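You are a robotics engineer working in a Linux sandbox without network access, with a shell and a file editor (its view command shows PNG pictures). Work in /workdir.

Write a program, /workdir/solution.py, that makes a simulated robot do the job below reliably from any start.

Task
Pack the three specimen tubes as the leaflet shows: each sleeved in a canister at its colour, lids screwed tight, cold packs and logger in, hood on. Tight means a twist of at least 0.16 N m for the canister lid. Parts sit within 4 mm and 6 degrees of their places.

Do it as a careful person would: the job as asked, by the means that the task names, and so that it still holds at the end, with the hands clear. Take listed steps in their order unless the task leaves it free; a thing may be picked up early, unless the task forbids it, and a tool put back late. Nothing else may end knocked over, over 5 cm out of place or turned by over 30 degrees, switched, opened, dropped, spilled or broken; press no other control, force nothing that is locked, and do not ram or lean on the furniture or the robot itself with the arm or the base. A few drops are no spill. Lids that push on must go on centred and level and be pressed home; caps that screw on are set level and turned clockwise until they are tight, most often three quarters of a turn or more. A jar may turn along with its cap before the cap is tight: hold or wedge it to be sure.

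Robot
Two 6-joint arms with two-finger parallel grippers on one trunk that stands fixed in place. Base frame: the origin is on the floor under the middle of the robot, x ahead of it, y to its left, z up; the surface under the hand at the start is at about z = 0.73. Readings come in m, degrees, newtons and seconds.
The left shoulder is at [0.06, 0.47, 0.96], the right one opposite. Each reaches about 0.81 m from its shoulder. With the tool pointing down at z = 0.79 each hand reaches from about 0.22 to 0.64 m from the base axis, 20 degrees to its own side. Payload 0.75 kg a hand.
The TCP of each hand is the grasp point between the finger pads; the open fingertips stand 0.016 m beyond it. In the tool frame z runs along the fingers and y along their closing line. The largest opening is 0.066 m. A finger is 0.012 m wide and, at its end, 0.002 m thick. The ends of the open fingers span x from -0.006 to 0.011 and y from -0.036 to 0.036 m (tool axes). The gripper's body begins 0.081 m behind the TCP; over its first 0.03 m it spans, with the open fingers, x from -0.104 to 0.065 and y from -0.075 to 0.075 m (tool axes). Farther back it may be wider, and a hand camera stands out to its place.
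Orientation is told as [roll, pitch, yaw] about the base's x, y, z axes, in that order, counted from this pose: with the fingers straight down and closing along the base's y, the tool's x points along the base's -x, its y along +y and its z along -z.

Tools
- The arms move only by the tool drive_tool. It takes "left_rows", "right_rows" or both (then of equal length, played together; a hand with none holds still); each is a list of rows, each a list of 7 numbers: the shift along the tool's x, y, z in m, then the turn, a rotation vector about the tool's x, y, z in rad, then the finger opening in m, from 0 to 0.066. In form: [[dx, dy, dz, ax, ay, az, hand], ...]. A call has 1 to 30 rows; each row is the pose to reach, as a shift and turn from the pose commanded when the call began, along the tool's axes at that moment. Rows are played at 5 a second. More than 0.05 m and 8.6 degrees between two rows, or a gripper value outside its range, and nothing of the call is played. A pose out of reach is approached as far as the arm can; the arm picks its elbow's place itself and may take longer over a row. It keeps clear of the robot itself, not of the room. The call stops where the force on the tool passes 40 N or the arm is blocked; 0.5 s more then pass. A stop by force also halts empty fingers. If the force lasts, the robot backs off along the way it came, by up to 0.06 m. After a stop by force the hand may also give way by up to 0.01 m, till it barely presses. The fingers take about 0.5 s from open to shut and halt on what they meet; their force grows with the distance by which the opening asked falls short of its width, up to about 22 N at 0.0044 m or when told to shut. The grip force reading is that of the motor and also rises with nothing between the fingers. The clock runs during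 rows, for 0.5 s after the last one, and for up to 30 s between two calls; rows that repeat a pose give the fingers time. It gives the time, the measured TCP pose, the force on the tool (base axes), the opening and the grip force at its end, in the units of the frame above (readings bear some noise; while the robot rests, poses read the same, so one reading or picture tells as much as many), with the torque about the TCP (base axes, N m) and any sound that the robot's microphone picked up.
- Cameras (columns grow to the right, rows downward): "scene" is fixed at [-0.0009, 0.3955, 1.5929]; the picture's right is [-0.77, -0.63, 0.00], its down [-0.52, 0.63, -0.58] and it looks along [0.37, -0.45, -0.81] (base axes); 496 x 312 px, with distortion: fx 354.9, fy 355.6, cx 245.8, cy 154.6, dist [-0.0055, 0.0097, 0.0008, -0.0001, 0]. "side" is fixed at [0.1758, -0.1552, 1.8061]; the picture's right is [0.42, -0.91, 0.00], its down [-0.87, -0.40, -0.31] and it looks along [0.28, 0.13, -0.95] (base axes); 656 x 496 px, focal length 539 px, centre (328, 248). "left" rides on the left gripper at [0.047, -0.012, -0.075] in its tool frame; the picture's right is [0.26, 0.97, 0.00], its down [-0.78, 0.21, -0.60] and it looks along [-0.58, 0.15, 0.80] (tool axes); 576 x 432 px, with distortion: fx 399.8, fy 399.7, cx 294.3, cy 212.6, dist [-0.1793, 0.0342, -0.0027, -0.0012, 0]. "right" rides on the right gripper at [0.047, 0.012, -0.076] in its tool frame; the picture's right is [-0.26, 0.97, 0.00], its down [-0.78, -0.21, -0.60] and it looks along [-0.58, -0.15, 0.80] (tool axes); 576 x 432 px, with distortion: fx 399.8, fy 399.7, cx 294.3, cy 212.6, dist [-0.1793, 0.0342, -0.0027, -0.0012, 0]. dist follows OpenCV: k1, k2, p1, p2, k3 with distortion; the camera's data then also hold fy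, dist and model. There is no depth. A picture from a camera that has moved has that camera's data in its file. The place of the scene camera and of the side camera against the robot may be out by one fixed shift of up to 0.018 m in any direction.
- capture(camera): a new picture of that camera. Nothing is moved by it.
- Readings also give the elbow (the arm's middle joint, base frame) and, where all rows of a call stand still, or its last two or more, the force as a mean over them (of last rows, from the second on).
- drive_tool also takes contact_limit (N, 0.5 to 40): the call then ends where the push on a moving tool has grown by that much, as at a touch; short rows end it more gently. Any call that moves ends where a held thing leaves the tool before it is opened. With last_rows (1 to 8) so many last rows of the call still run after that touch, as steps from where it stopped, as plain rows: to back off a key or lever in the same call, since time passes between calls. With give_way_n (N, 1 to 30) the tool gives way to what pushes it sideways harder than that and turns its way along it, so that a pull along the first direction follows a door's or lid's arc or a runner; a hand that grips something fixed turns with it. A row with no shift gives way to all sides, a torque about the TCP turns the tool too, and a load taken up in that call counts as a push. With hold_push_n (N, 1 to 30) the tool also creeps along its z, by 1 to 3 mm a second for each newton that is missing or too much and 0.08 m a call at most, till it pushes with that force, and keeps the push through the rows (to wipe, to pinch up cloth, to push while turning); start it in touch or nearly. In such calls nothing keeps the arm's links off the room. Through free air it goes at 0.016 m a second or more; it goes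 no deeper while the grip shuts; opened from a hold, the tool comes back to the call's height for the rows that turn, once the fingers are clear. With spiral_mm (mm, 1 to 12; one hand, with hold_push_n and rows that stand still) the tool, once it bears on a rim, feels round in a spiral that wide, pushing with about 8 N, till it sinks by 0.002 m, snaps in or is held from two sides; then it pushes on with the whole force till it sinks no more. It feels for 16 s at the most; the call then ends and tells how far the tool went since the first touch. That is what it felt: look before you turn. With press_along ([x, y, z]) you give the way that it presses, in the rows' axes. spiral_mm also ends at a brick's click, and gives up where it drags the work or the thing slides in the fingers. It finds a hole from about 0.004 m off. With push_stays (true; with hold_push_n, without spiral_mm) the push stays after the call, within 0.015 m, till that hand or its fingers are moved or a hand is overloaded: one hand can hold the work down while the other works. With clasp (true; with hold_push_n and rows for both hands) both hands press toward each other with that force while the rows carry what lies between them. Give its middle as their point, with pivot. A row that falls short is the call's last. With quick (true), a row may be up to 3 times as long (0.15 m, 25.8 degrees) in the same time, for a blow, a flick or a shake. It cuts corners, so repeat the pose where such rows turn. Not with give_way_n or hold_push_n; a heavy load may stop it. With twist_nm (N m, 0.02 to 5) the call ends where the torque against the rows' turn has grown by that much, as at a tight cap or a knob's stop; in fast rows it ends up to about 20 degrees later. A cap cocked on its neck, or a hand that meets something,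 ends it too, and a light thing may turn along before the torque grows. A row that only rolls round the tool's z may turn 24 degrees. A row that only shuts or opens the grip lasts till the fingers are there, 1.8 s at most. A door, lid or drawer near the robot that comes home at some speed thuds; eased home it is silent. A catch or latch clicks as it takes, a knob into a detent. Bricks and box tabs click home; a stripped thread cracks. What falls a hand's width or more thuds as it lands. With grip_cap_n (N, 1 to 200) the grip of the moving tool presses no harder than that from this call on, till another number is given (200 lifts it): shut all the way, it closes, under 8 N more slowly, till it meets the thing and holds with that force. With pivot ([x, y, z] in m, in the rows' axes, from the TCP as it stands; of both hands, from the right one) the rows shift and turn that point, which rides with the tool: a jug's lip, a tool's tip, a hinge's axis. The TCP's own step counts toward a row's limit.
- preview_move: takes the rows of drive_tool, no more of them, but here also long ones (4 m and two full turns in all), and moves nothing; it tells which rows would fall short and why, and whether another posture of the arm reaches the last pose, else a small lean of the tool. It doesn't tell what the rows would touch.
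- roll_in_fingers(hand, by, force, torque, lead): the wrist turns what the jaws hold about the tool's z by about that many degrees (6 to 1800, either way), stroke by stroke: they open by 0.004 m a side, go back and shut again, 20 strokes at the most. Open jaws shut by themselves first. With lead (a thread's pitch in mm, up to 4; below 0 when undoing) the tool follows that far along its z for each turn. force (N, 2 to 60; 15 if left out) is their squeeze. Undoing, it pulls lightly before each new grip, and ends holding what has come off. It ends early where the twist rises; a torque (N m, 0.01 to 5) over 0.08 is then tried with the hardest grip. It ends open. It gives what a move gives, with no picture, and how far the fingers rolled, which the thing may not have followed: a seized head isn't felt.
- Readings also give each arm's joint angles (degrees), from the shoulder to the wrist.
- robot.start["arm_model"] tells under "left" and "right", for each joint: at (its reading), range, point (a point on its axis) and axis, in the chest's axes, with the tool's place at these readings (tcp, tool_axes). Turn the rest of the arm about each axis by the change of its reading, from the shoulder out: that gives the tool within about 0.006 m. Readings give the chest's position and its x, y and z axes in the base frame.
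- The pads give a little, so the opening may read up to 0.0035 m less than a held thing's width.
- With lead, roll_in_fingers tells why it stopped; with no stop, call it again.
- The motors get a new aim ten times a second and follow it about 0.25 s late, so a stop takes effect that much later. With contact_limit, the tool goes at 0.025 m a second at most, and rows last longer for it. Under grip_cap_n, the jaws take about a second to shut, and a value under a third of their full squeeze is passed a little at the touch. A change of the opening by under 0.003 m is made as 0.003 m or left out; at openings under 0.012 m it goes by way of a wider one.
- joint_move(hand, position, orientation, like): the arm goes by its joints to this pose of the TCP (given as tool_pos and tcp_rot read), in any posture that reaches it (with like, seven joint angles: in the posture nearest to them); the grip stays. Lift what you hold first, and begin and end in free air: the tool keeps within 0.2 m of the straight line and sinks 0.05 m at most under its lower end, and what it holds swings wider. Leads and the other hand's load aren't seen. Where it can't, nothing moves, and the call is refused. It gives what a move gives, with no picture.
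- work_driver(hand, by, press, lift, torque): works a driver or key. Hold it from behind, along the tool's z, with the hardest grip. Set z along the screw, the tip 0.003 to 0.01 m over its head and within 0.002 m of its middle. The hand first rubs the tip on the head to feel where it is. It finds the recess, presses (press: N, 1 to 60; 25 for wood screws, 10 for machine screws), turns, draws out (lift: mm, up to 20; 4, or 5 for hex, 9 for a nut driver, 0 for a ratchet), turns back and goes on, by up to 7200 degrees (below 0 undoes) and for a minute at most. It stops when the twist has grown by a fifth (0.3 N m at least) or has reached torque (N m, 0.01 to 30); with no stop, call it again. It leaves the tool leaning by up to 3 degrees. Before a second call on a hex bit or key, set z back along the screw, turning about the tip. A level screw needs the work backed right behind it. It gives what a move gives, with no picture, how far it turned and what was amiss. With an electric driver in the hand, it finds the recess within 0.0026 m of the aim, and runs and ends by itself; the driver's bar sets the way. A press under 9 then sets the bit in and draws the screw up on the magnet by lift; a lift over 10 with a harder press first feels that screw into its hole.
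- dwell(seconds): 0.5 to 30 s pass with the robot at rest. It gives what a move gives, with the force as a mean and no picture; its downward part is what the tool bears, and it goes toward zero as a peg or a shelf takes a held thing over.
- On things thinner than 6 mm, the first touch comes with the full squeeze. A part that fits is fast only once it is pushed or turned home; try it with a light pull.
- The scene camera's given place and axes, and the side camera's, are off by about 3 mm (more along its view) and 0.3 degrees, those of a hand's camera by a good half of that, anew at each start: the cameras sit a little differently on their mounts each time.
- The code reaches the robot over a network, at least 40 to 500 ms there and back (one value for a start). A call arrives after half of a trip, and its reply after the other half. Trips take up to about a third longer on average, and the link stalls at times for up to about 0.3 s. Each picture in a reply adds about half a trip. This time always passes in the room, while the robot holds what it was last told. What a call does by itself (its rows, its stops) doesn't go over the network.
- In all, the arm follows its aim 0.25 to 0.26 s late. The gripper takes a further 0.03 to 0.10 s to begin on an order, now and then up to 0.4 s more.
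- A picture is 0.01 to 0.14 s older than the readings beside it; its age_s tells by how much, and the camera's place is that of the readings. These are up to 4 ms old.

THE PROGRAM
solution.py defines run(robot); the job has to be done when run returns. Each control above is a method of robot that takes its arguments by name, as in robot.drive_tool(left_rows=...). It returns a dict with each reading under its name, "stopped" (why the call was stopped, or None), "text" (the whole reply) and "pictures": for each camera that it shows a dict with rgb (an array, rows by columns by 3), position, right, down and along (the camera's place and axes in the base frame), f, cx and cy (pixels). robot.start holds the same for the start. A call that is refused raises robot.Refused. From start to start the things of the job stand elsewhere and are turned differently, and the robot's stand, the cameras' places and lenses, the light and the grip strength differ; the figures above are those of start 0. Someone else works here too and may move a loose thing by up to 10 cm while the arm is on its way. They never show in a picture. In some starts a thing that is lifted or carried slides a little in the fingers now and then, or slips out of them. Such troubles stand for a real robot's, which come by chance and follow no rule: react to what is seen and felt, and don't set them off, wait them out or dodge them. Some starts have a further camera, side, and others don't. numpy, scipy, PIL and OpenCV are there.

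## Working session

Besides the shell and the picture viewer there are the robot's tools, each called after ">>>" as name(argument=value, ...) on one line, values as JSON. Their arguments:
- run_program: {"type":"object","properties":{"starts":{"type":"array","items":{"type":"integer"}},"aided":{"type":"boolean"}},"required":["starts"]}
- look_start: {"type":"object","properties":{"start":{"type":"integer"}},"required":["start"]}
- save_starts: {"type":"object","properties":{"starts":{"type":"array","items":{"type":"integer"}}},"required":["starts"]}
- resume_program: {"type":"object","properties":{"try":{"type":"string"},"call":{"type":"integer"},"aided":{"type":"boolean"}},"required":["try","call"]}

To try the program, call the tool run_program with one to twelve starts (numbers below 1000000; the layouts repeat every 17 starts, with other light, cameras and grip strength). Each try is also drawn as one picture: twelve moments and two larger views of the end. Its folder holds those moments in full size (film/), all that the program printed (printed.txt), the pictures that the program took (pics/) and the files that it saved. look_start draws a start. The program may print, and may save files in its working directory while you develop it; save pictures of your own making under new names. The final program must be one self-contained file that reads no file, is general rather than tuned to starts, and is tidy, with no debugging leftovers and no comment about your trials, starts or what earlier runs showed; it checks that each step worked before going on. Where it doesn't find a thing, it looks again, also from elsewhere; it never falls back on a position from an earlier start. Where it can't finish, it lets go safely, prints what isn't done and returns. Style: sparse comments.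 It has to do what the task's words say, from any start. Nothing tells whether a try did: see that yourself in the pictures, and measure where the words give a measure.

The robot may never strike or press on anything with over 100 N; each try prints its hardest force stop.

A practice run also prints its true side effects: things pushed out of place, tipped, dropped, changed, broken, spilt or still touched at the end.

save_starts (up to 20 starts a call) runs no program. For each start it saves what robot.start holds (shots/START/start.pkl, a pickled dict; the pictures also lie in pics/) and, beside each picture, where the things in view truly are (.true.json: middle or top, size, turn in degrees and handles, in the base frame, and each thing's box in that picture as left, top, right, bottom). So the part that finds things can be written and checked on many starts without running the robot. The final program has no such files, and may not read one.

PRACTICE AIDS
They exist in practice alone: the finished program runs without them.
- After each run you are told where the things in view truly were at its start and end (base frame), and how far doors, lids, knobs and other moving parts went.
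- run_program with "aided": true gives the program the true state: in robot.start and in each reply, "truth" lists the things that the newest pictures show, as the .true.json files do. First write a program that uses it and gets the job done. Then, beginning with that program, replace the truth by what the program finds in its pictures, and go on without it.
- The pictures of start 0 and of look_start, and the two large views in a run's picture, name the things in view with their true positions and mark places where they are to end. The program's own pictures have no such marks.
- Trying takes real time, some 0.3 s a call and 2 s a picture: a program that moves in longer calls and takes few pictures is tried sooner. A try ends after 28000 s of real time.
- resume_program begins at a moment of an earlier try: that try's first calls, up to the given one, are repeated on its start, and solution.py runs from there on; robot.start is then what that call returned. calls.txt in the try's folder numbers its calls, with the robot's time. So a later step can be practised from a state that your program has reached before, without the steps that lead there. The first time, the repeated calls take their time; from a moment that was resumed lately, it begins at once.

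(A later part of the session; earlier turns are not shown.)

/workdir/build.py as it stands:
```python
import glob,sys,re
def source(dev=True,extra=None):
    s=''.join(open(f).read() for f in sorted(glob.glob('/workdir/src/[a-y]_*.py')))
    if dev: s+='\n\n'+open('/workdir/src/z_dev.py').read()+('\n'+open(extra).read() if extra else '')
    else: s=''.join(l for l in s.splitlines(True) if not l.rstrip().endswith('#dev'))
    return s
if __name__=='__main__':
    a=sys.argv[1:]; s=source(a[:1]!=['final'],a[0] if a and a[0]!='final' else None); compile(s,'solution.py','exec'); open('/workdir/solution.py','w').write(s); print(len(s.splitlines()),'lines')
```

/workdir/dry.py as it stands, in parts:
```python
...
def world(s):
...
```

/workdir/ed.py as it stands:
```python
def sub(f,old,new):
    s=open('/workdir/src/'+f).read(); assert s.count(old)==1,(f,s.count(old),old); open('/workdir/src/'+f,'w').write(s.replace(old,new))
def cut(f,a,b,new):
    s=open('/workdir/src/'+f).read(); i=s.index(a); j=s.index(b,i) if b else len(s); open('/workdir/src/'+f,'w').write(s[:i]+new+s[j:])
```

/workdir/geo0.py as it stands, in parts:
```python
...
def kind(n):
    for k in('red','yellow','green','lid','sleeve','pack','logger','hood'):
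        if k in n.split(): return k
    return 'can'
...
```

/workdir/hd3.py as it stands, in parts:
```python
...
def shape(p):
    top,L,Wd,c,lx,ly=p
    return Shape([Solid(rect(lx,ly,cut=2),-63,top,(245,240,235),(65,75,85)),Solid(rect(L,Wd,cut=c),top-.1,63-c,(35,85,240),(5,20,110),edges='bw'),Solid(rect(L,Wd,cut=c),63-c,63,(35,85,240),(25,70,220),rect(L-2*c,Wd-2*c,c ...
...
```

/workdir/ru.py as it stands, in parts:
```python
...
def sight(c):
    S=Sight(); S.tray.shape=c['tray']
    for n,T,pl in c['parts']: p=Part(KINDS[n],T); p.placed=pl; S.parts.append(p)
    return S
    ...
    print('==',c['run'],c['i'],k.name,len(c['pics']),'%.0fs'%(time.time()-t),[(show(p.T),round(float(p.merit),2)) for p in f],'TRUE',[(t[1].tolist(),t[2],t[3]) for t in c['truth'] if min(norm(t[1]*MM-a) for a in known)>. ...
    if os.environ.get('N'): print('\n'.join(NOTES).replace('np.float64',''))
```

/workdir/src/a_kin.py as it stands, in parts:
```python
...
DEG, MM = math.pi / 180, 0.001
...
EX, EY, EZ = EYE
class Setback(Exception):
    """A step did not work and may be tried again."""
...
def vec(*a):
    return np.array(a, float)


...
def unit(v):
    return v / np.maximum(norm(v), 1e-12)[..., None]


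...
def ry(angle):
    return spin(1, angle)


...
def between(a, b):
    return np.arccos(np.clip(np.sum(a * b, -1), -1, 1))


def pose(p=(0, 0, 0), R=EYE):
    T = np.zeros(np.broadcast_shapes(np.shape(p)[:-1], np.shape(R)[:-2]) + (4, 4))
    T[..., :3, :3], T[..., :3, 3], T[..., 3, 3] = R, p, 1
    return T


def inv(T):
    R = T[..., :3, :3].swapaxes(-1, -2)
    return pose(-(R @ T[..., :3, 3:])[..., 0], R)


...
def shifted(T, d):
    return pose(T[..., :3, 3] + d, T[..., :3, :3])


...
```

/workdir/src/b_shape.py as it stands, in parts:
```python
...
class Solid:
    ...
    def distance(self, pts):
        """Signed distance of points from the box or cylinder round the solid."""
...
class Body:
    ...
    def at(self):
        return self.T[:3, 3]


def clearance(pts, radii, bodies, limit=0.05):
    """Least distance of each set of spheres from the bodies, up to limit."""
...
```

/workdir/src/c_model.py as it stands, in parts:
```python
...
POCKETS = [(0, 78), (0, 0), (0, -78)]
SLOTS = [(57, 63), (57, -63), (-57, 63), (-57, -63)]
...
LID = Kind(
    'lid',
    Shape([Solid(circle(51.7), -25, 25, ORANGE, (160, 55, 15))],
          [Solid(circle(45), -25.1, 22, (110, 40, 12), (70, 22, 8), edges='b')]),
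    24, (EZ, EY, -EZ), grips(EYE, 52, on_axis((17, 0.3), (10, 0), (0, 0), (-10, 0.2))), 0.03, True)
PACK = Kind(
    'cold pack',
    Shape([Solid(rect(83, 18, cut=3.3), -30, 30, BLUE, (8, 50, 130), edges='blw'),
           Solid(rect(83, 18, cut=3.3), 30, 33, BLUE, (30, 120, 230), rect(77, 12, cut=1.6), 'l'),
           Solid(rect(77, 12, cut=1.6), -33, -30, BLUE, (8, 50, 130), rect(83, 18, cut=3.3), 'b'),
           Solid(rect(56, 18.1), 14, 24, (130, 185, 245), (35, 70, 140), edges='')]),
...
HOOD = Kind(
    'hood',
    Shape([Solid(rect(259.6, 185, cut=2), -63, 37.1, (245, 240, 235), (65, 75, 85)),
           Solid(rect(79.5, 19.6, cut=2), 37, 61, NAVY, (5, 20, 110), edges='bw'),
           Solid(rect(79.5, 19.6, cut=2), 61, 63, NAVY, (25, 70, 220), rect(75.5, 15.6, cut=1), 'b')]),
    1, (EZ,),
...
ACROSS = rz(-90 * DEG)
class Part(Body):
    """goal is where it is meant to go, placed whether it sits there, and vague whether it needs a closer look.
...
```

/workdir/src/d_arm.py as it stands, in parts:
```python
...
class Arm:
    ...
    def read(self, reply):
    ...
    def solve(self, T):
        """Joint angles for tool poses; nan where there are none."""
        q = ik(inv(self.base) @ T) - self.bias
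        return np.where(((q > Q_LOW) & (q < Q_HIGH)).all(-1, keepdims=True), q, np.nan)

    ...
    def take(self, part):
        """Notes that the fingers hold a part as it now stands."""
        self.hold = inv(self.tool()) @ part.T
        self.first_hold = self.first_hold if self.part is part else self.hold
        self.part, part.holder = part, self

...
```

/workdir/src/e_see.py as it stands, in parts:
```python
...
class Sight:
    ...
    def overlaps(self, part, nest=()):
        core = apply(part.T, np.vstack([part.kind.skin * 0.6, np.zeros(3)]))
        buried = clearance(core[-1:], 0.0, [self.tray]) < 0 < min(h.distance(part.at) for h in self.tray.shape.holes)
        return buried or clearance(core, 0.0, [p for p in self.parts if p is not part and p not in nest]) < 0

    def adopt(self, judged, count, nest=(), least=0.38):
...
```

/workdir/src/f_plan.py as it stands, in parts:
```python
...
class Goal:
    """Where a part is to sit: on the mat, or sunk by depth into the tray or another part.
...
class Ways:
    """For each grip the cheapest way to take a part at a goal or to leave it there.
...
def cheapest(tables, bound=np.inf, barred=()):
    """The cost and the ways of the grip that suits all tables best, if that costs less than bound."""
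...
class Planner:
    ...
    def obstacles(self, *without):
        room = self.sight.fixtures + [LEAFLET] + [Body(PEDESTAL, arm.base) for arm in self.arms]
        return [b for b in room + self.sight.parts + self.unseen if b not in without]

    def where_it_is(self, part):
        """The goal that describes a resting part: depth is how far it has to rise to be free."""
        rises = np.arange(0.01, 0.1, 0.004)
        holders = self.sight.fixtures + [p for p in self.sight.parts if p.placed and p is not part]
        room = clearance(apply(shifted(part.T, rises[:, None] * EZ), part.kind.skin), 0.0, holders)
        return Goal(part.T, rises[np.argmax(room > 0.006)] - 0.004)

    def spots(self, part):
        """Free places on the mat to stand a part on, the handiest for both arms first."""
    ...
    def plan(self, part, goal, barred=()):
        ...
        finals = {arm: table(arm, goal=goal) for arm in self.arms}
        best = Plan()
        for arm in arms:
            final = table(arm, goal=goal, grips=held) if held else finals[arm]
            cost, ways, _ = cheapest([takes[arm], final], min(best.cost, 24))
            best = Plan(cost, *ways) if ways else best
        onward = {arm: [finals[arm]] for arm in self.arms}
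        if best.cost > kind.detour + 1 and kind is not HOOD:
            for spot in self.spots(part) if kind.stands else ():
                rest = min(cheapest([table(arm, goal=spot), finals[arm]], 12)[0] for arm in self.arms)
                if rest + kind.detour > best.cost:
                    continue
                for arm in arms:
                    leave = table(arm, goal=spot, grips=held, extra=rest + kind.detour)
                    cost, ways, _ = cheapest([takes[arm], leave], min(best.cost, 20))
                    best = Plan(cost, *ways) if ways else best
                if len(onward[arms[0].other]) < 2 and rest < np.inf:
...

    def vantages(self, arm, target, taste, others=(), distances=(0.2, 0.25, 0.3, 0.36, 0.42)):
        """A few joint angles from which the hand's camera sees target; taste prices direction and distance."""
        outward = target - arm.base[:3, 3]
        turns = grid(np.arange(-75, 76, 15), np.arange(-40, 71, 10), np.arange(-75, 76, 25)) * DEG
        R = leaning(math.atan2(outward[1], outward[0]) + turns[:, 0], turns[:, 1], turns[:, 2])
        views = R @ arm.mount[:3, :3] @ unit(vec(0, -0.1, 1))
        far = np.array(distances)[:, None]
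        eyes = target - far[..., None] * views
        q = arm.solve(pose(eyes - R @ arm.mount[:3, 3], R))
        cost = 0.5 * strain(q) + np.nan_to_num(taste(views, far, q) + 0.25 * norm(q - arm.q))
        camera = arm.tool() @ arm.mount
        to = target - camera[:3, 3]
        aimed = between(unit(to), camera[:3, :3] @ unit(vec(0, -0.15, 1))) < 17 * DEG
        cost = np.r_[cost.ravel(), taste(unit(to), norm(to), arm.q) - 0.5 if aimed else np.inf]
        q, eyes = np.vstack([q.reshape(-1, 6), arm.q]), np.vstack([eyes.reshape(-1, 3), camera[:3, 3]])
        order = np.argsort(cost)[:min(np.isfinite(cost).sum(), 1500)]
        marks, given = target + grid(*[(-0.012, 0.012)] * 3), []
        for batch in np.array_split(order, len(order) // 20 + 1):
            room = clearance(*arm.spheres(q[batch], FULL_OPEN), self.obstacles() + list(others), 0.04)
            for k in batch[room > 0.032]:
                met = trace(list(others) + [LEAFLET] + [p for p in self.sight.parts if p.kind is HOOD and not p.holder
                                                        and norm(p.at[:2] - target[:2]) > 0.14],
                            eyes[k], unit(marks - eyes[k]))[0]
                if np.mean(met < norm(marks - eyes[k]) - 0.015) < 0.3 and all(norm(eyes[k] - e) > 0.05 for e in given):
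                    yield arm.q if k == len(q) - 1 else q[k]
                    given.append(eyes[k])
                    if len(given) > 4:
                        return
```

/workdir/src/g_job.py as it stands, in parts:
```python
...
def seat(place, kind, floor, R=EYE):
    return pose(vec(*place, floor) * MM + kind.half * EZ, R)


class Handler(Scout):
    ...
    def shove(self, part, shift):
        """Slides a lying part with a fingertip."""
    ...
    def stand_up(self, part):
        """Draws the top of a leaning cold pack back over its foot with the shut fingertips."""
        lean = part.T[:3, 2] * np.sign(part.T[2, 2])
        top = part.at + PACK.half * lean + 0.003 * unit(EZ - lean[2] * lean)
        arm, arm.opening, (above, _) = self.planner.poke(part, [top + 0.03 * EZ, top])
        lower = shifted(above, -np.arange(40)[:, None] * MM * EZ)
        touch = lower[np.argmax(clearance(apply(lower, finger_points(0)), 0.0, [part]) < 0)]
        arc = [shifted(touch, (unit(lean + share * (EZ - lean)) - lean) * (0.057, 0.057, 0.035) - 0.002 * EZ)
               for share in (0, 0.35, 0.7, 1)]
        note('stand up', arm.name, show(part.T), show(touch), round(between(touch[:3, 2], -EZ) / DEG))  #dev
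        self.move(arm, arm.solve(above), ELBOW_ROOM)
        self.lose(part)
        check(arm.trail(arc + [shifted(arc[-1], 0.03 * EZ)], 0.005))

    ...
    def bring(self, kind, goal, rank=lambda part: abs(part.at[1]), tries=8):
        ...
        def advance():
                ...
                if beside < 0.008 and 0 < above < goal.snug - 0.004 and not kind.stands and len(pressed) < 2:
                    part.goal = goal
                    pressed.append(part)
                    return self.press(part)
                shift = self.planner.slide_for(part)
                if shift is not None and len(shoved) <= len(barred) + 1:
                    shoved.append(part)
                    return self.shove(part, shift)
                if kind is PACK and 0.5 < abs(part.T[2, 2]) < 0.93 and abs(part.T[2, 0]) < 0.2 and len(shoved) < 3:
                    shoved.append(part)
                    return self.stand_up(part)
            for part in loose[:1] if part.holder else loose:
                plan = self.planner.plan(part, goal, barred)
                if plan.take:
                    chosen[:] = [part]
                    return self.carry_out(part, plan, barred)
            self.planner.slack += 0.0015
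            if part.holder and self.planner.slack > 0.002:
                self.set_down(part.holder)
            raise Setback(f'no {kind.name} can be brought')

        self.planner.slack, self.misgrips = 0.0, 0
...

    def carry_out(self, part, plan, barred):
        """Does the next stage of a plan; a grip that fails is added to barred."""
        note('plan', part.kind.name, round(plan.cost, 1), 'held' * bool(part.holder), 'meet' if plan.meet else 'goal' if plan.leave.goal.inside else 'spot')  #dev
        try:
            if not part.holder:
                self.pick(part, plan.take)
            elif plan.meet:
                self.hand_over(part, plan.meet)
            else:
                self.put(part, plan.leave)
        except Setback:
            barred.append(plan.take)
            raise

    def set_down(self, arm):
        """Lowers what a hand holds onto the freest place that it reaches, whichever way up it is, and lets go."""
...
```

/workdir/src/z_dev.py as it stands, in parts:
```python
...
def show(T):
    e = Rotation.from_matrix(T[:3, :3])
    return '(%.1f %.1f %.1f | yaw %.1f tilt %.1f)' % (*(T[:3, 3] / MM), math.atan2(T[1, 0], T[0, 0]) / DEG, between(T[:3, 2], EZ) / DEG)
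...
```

```bash
cd /workdir && export OMP_NUM_THREADS=1 && cat > q13.py <<'E'
exec(open('dry.py').read().split("for s in map(int")[0])
CASES=[pose(vec(-128,-225,33)*MM,ry(90*DEG)@ACROSS),pose(vec(-119,-342,33)*MM,ry(-90*DEG)@ACROSS),pose(vec(-118,-342,35)*MM,ry(-76.5*DEG)@ACROSS),pose(vec(-188,-343,24.5)*MM,ry(60*DEG)@ACROSS)]
for s in map(int,sys.argv[1:]):
  for T0 in CASES:
   for slot in SLOTS[1::2]:
    S,A=world(s); P=Planner(S,A); P.unseen=[]
    S.parts=[p for p in S.parts if p.kind in (HOOD,)]
    for pk in POCKETS: p=Part(LID,seat(pk,LID,77)); p.placed=True; S.parts.append(p)
    goal=Goal(seat(slot,PACK,24,ACROSS),.035,.024,S.tray,lean=True)
    part=Part(PACK,T0); S.parts.append(part); txt=''; t=time.time()
    d=lambda w:'%s%d'%(w.arm.name[0].upper(),between((w.T@w.grip)[:3,2],-EZ)/DEG)
    takes=[round(float(cheapest([Ways(a,PACK,P.where_it_is(part),P.obstacles(part),0)])[0]),1) for a in A]
    for leg in range(12):
            plan=P.plan(part,goal)
            if plan.take is None:
                txt+=' FAIL'; P.slack+=.0015
                if P.slack>.004: break
                continue
            a=plan.take.arm
            if not part.holder:
                txt+=' [%.1f] '%(plan.cost)*(1)+d(plan.take)+'w%d'%(plan.take.width/MM); a.q=a.solve(shifted(plan.take.T@plan.take.grip,.04*EZ)); a.part,a.hold,part.holder,a.width=part,inv(plan.take.grip),a,plan.take.width; continue
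            a.part=None
            if plan.meet: b=a.other; txt+='~'+d(plan.meet); b.part,b.hold,part.holder,b.width=part,inv(plan.meet.grip),b,plan.meet.width; continue
            part.holder=None; part.T=plan.leave.goal.T
            txt+='>'+d(plan.leave)
            if plan.leave.goal is goal: break
            txt+='(%d,%d)'%tuple(part.at[:2]/MM)
    print(s,show(T0),slot,takes,txt,'%.0fs'%(time.time()-t),flush=True)
E
python q13.py 0 4 > a.txt & python q13.py 16 7 > b.txt; wait; cat a.txt b.txt
```

```text
0 (-128.0 -225.0 33.0 | yaw -90.0 tilt 90.0) (57, -63) [inf, 0.5]  FAIL FAIL FAIL 4s
0 (-128.0 -225.0 33.0 | yaw -90.0 tilt 90.0) (-57, -63) [inf, 0.5]  [11.4] R7w66~L47>L28 45s
0 (-119.0 -342.0 33.0 | yaw -90.0 tilt 90.0) (57, -63) [inf, inf]  FAIL FAIL FAIL 3s
0 (-119.0 -342.0 33.0 | yaw -90.0 tilt 90.0) (-57, -63) [inf, inf]  FAIL [10.8] R0w66~L44>L27 33s
0 (-118.0 -342.0 35.0 | yaw -90.0 tilt 76.5) (57, -63) [inf, inf]  FAIL FAIL FAIL 1s
0 (-118.0 -342.0 35.0 | yaw -90.0 tilt 76.5) (-57, -63) [inf, inf]  FAIL FAIL FAIL 1s
0 (-188.0 -343.0 24.5 | yaw -90.0 tilt 60.0) (57, -63) [inf, inf]  FAIL FAIL FAIL 5s
0 (-188.0 -343.0 24.5 | yaw -90.0 tilt 60.0) (-57, -63) [inf, inf]  FAIL FAIL FAIL 5s
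4 (-128.0 -225.0 33.0 | yaw -90.0 tilt 90.0) (57, -63) [inf, 0.5]  FAIL FAIL FAIL 0s
4 (-128.0 -225.0 33.0 | yaw -90.0 tilt 90.0) (-57, -63) [inf, 0.5]  [11.8] R0w66~L40>L42 34s
4 (-119.0 -342.0 33.0 | yaw -90.0 tilt 90.0) (57, -63) [inf, inf]  FAIL FAIL FAIL 0s
4 (-119.0 -342.0 33.0 | yaw -90.0 tilt 90.0) (-57, -63) [inf, inf]  FAIL [11.4] R0w66~L53>L42 26s
4 (-118.0 -342.0 35.0 | yaw -90.0 tilt 76.5) (57, -63) [inf, inf]  FAIL FAIL FAIL 2s
4 (-118.0 -342.0 35.0 | yaw -90.0 tilt 76.5) (-57, -63) [inf, inf]  FAIL FAIL FAIL 2s
4 (-188.0 -343.0 24.5 | yaw -90.0 tilt 60.0) (57, -63) [inf, 1.4]  FAIL FAIL FAIL 4s
4 (-188.0 -343.0 24.5 | yaw -90.0 tilt 60.0) (-57, -63) [inf, 1.4]  [13.0] R32w66~L83>L35 36s
16 (-128.0 -225.0 33.0 | yaw -90.0 tilt 90.0) (57, -63) [inf, 0.5]  FAIL FAIL FAIL 0s
16 (-128.0 -225.0 33.0 | yaw -90.0 tilt 90.0) (-57, -63) [inf, 0.5]  [11.8] R0w66~L40>L42 35s
16 (-119.0 -342.0 33.0 | yaw -90.0 tilt 90.0) (57, -63) [inf, inf]  FAIL FAIL FAIL 0s
16 (-119.0 -342.0 33.0 | yaw -90.0 tilt 90.0) (-57, -63) [inf, inf]  FAIL [11.3] R0w66~L53>L42 25s
16 (-118.0 -342.0 35.0 | yaw -90.0 tilt 76.5) (57, -63) [inf, inf]  FAIL FAIL FAIL 2s
16 (-118.0 -342.0 35.0 | yaw -90.0 tilt 76.5) (-57, -63) [inf, inf]  FAIL FAIL FAIL 2s
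16 (-188.0 -343.0 24.5 | yaw -90.0 tilt 60.0) (57, -63) [inf, 1.2]  FAIL FAIL FAIL 3s
16 (-188.0 -343.0 24.5 | yaw -90.0 tilt 60.0) (-57, -63) [inf, 1.2]  [12.6] R32w66~L83>L35 35s
7 (-128.0 -225.0 33.0 | yaw -90.0 tilt 90.0) (57, -63) [inf, 0.5]  FAIL [19.6] R14w66~L42~R79>R35 31s
7 (-128.0 -225.0 33.0 | yaw -90.0 tilt 90.0) (-57, -63) [inf, 0.5]  [9.2] R14w66~L41>L14 36s
7 (-119.0 -342.0 33.0 | yaw -90.0 tilt 90.0) (57, -63) [inf, inf]  FAIL [20.2] R0w66~L53~R79>R35 26s
7 (-119.0 -342.0 33.0 | yaw -90.0 tilt 90.0) (-57, -63) [inf, inf]  FAIL [9.8] R0w66~L38>L14 35s
7 (-118.0 -342.0 35.0 | yaw -90.0 tilt 76.5) (57, -63) [inf, inf]  FAIL FAIL FAIL 2s
7 (-118.0 -342.0 35.0 | yaw -90.0 tilt 76.5) (-57, -63) [inf, inf]  FAIL FAIL FAIL 2s
7 (-188.0 -343.0 24.5 | yaw -90.0 tilt 60.0) (57, -63) [inf, 1.1]  FAIL [20.4] R32w66~L85~R79>R35 33s
7 (-188.0 -343.0 24.5 | yaw -90.0 tilt 60.0) (-57, -63) [inf, 1.1]  [8.8] R32w66~L93>L14 38s
```

```bash
cd /workdir && grep -v '^#\|^servo\|^seed\|flip\|^calib\|^move\|^settle\|^at grip\|tumbled\|^rummage\|down to\|^measure' runs/017_start0/notes.txt | sed 's/np.float64//g' | awk '/INJECT/{n++} n>=2' | head -30 | cut -c1-200
```

```text
INJECT cold pack (-162.6 -229.6 106.7 | yaw -89.3 tilt 0.6)
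SETBACK injected: the held thing left the tool
lose cold pack (-163.1 -229.7 137.0 | yaw -89.3 tilt 0.7)
below cold pack [(0.06), (0.05), (0.07)]
homes cold pack [(0.0, (0.62)), ((0.68), (0.76)), ((0.12), (0.28)), ((0.67), (0.71))]
found cold pack (-127.4 -225.6 34.1 | yaw -88.6 tilt 83.0) 0.54
plan cold pack 0.5  goal
pick cold pack right 0.7 64 [-0.5  1.1  0.1 -0.  -0.   0.5] (-153.0 -342.5 45.1 | yaw -89.7 tilt 0.0) tilt 0
grasp cold pack 17.5
plan cold pack 0.0 held goal
put cold pack right 2 (-57.0 63.0 57.0 | yaw -90.0 tilt 0.0) rise 0 tilt 3
left cold pack 0.59 127 [ 1.   0.6  0.1  0.3  0.1 -0.4]
plan cold pack 0.6  goal
pick cold pack right 0.66 60 [ 0.1  0.5  0.1 -0.   0.   0.3] (-95.8 -343.1 44.4 | yaw -89.6 tilt 0.7) tilt 1
grasp cold pack 17.5
INJECT cold pack (-99.2 -344.3 91.9 | yaw -89.9 tilt 1.0)
SETBACK injected: the held thing left the tool
lose cold pack (-98.8 -344.4 122.0 | yaw -89.8 tilt 1.0)
below cold pack [(0.2), (0.21), (0.23), (0.21)]
homes cold pack [((0.15), (0.5)), (0.0, (0.13)), ((0.11), (0.27)), ((0.19), (0.44))]
found cold pack (-80.2 -343.8 41.7 | yaw -90.1 tilt 44.2) 0.44
  reconsider [('(-80.2 -343.6 41.5 | yaw -90.1 tilt 44.9)', (0.53))]
inspect cold pack ('(-80.2 -343.6 41.5 | yaw -90.1 tilt 44.9)', (0.53))
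SETBACK no cold pack can be brought
SETBACK no cold pack can be brought
SETBACK no cold pack can be brought
SETBACK no cold pack can be brought
FAILED cold pack no cold pack can be brought
SETBACK no cold pack can be brought
SETBACK no cold pack can be brought
```

```bash
cd /workdir && export OMP_NUM_THREADS=1 && python - <<'E'
from ed import *
sub('g_job.py','''                if kind is PACK and 0.5 < abs(part.T[2, 2]) < 0.93 and abs(part.T[2, 0]) < 0.2 and len(shoved) < 3:
                    shoved.append(part)
                    return self.stand_up(part)
''','')
sub('g_job.py','''            self.planner.slack += 0.0015
            if part.holder and self.planner.slack > 0.002:
                self.set_down(part.holder)
            raise Setback(f'no {kind.name} can be brought')
''','''            self.loosen(loose)
            raise Setback(f'no {kind.name} can be brought')
''')
sub('g_job.py','''    def carry_out(self''','''    def loosen(self, parts):
        """When no part can be brought: allows tighter grips, has the parts looked at anew, and then shifts one."""
        self.planner.slack += 0.0015
        part = parts[round(self.planner.slack / 0.0015) % len(parts)]
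        if self.planner.slack < 0.002:
            for part in parts:
                part.vague = not part.holder
        elif parts[0].holder:
            self.set_down(parts[0].holder)
        elif part.kind is PACK and abs(part.T[2, 1]) > 0.85:
            self.shove(part, self.planner.escape_for(part))
        elif part.kind is PACK and abs(part.T[2, 1]) > 0.3:
            self.stand_up(part)

    def carry_out(self''')
sub('g_job.py','''(0.057, 0.057, 0.035) - 0.002 * EZ)''','''(0.06, 0.06, 0.035) - 0.006 * EZ)''')
sub('f_plan.py','''    def vantages(self''','''    def escape_for(self, part):
        """A shift that takes a flat cold pack away from the tall things round it, but not toward the table's edge."""
        shifts = 0.022 * unit(part.T[:3, [0, 2, 0, 2]].T * (1, 1, 0)) * vec(1, 1, -1, -1)[:, None]
        tall = [self.sight.tray] + [p for p in self.sight.parts if p is not part]
        room = clearance((part.at + shifts + 0.02 * EZ)[:, None], 0.0, tall, 0.15)
        return shifts[np.argmax(room - 3 * np.maximum(-0.16 - part.at[0] - shifts[:, 0], 0))]

    def vantages(self''')
sub('f_plan.py','self.spots(part) if kind.stands else ():','self.spots(part) if kind.stands or (self.slack and not kind.round) else ():')
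sub('e_see.py','''        buried = clearance(core[-1:], 0.0, [self.tray]) < 0 < min(h.distance(part.at) for h in self.tray.shape.holes)
        return buried or clearance(core, 0.0, [p for p in self.parts if p is not part and p not in nest]) < 0
''','''        solid = np.min([hole.distance(core) for hole in self.tray.shape.holes], 0) > 0
        buried = part.kind is not HOOD and np.any(solid & (clearance(core[:, None], 0.0, [self.tray]) < 0))
        return buried or clearance(core, 0.0, [p for p in self.parts if p is not part and p not in nest]) < 0
''')
E
sed -i 's/^CASES=\[\(.*\),pose(vec(-118,-342,35)\*MM,ry(-76.5\*DEG)@ACROSS)/CASES=[\1/; s/SLOTS\[1::2\]/SLOTS[1:2]/' q13.py; python q13.py 0 4 > a.txt & python q13.py 16 11 > b.txt; wait; cat a.txt b.txt
```

```text
0 (-128.0 -225.0 33.0 | yaw -90.0 tilt 90.0) (57, -63) [inf, 0.5]  FAIL [11.3] R7w66~L54>L0(-160,70) [2.8] R0w18>R0 43s
0 (-119.0 -342.0 33.0 | yaw -90.0 tilt 90.0) (57, -63) [inf, inf]  FAIL FAIL FAIL 23s
0 (-188.0 -343.0 24.5 | yaw -90.0 tilt 60.0) (57, -63) [inf, inf]  FAIL FAIL FAIL 24s
4 (-128.0 -225.0 33.0 | yaw -90.0 tilt 90.0) (57, -63) [inf, 0.5]  FAIL FAIL FAIL 18s
4 (-119.0 -342.0 33.0 | yaw -90.0 tilt 90.0) (57, -63) [inf, inf]  FAIL FAIL FAIL 18s
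4 (-188.0 -343.0 24.5 | yaw -90.0 tilt 60.0) (57, -63) [inf, 1.4]  FAIL FAIL FAIL 23s
16 (-128.0 -225.0 33.0 | yaw -90.0 tilt 90.0) (57, -63) [inf, 0.5]  FAIL [15.7] R7w66~L47~R41>R49 19s
16 (-119.0 -342.0 33.0 | yaw -90.0 tilt 90.0) (57, -63) [inf, inf]  FAIL FAIL FAIL 8s
16 (-188.0 -343.0 24.5 | yaw -90.0 tilt 60.0) (57, -63) [inf, 1.2]  FAIL [16.0] R32w66~L96~R41>R49 20s
11 (-128.0 -225.0 33.0 | yaw -90.0 tilt 90.0) (57, -63) [inf, 0.5]  FAIL [12.4] R7w66~L93>L27(-160,130) [4.1] R35w18>R35 19s
11 (-119.0 -342.0 33.0 | yaw -90.0 tilt 90.0) (57, -63) [inf, inf]  FAIL FAIL FAIL 8s
11 (-188.0 -343.0 24.5 | yaw -90.0 tilt 60.0) (57, -63) [inf, 1.4]  FAIL [13.1] R32w66~L96>L27(-160,130) [4.1] R35w18>R35 21s
```

```bash
cd /workdir && ls && wc -l src/*.py && cat build.py && cat n.sh
```

```text
G.json
a.txt
b.txt
build.py
cal1.pkl
cal1.py
cal2.py
cal3.py
cal4.py
cal5.py
case9.pkl
cs.py
dev.py
dry.py
ed.py
ev.py
fake.py
fe.py
fz.py
geo0.py
h.py
hd.py
hd2.py
hd3.py
hot.py
kin.pkl
lg.py
mont.py
n.sh
o.png
old_a_kin.py
old_b_shape.py
pics
probe.py
pv.py
q.py
q10.py
q11.py
q12.py
q13.py
q2.py
q3.py
q4.py
q5.py
q6.py
q7.py
q8.py
q9.py
rp.py
ru.py
ru2.py
ru3.py
ru4.py
ru5.py
runs
s28.pkl
shots
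solution.py
src
start0
sv.pkl
sv.py
sv2.py
sv3.py
t.py
t2.py
t3.py
tlib.py
tr.py
up.py
v
x1.py
x10.py
x2.py
x3.py
x4.py
x5.py
x6.py
x7.py
x8.py
x9.py
z2.py
   190 src/a_kin.py
   309 src/b_shape.py
   185 src/c_model.py
   250 src/d_arm.py
   541 src/e_see.py
   493 src/f_plan.py
   664 src/g_job.py
    63 src/z_dev.py
  2695 total
import glob,sys,re
def source(dev=True,extra=None):
    s=''.join(open(f).read() for f in sorted(glob.glob('/workdir/src/[a-y]_*.py')))
    if dev: s+='\n\n'+open('/workdir/src/z_dev.py').read()+('\n'+open(extra).read() if extra else '')
    else: s=''.join(l for l in s.splitlines(True) if not l.rstrip().endswith('#dev'))
    return s
if __name__=='__main__':
    a=sys.argv[1:]; s=source(a[:1]!=['final'],a[0] if a and a[0]!='final' else None); compile(s,'solution.py','exec'); open('/workdir/solution.py','w').write(s); print(len(s.splitlines()),'lines')
#!/bin/bash
grep -v '^#\|^servo\|^seed\|^homes\|flip\|^calib\|^move\|^found\|^settle\|^at grip' /workdir/runs/$1/notes.txt | sed 's/  */ /g'
```

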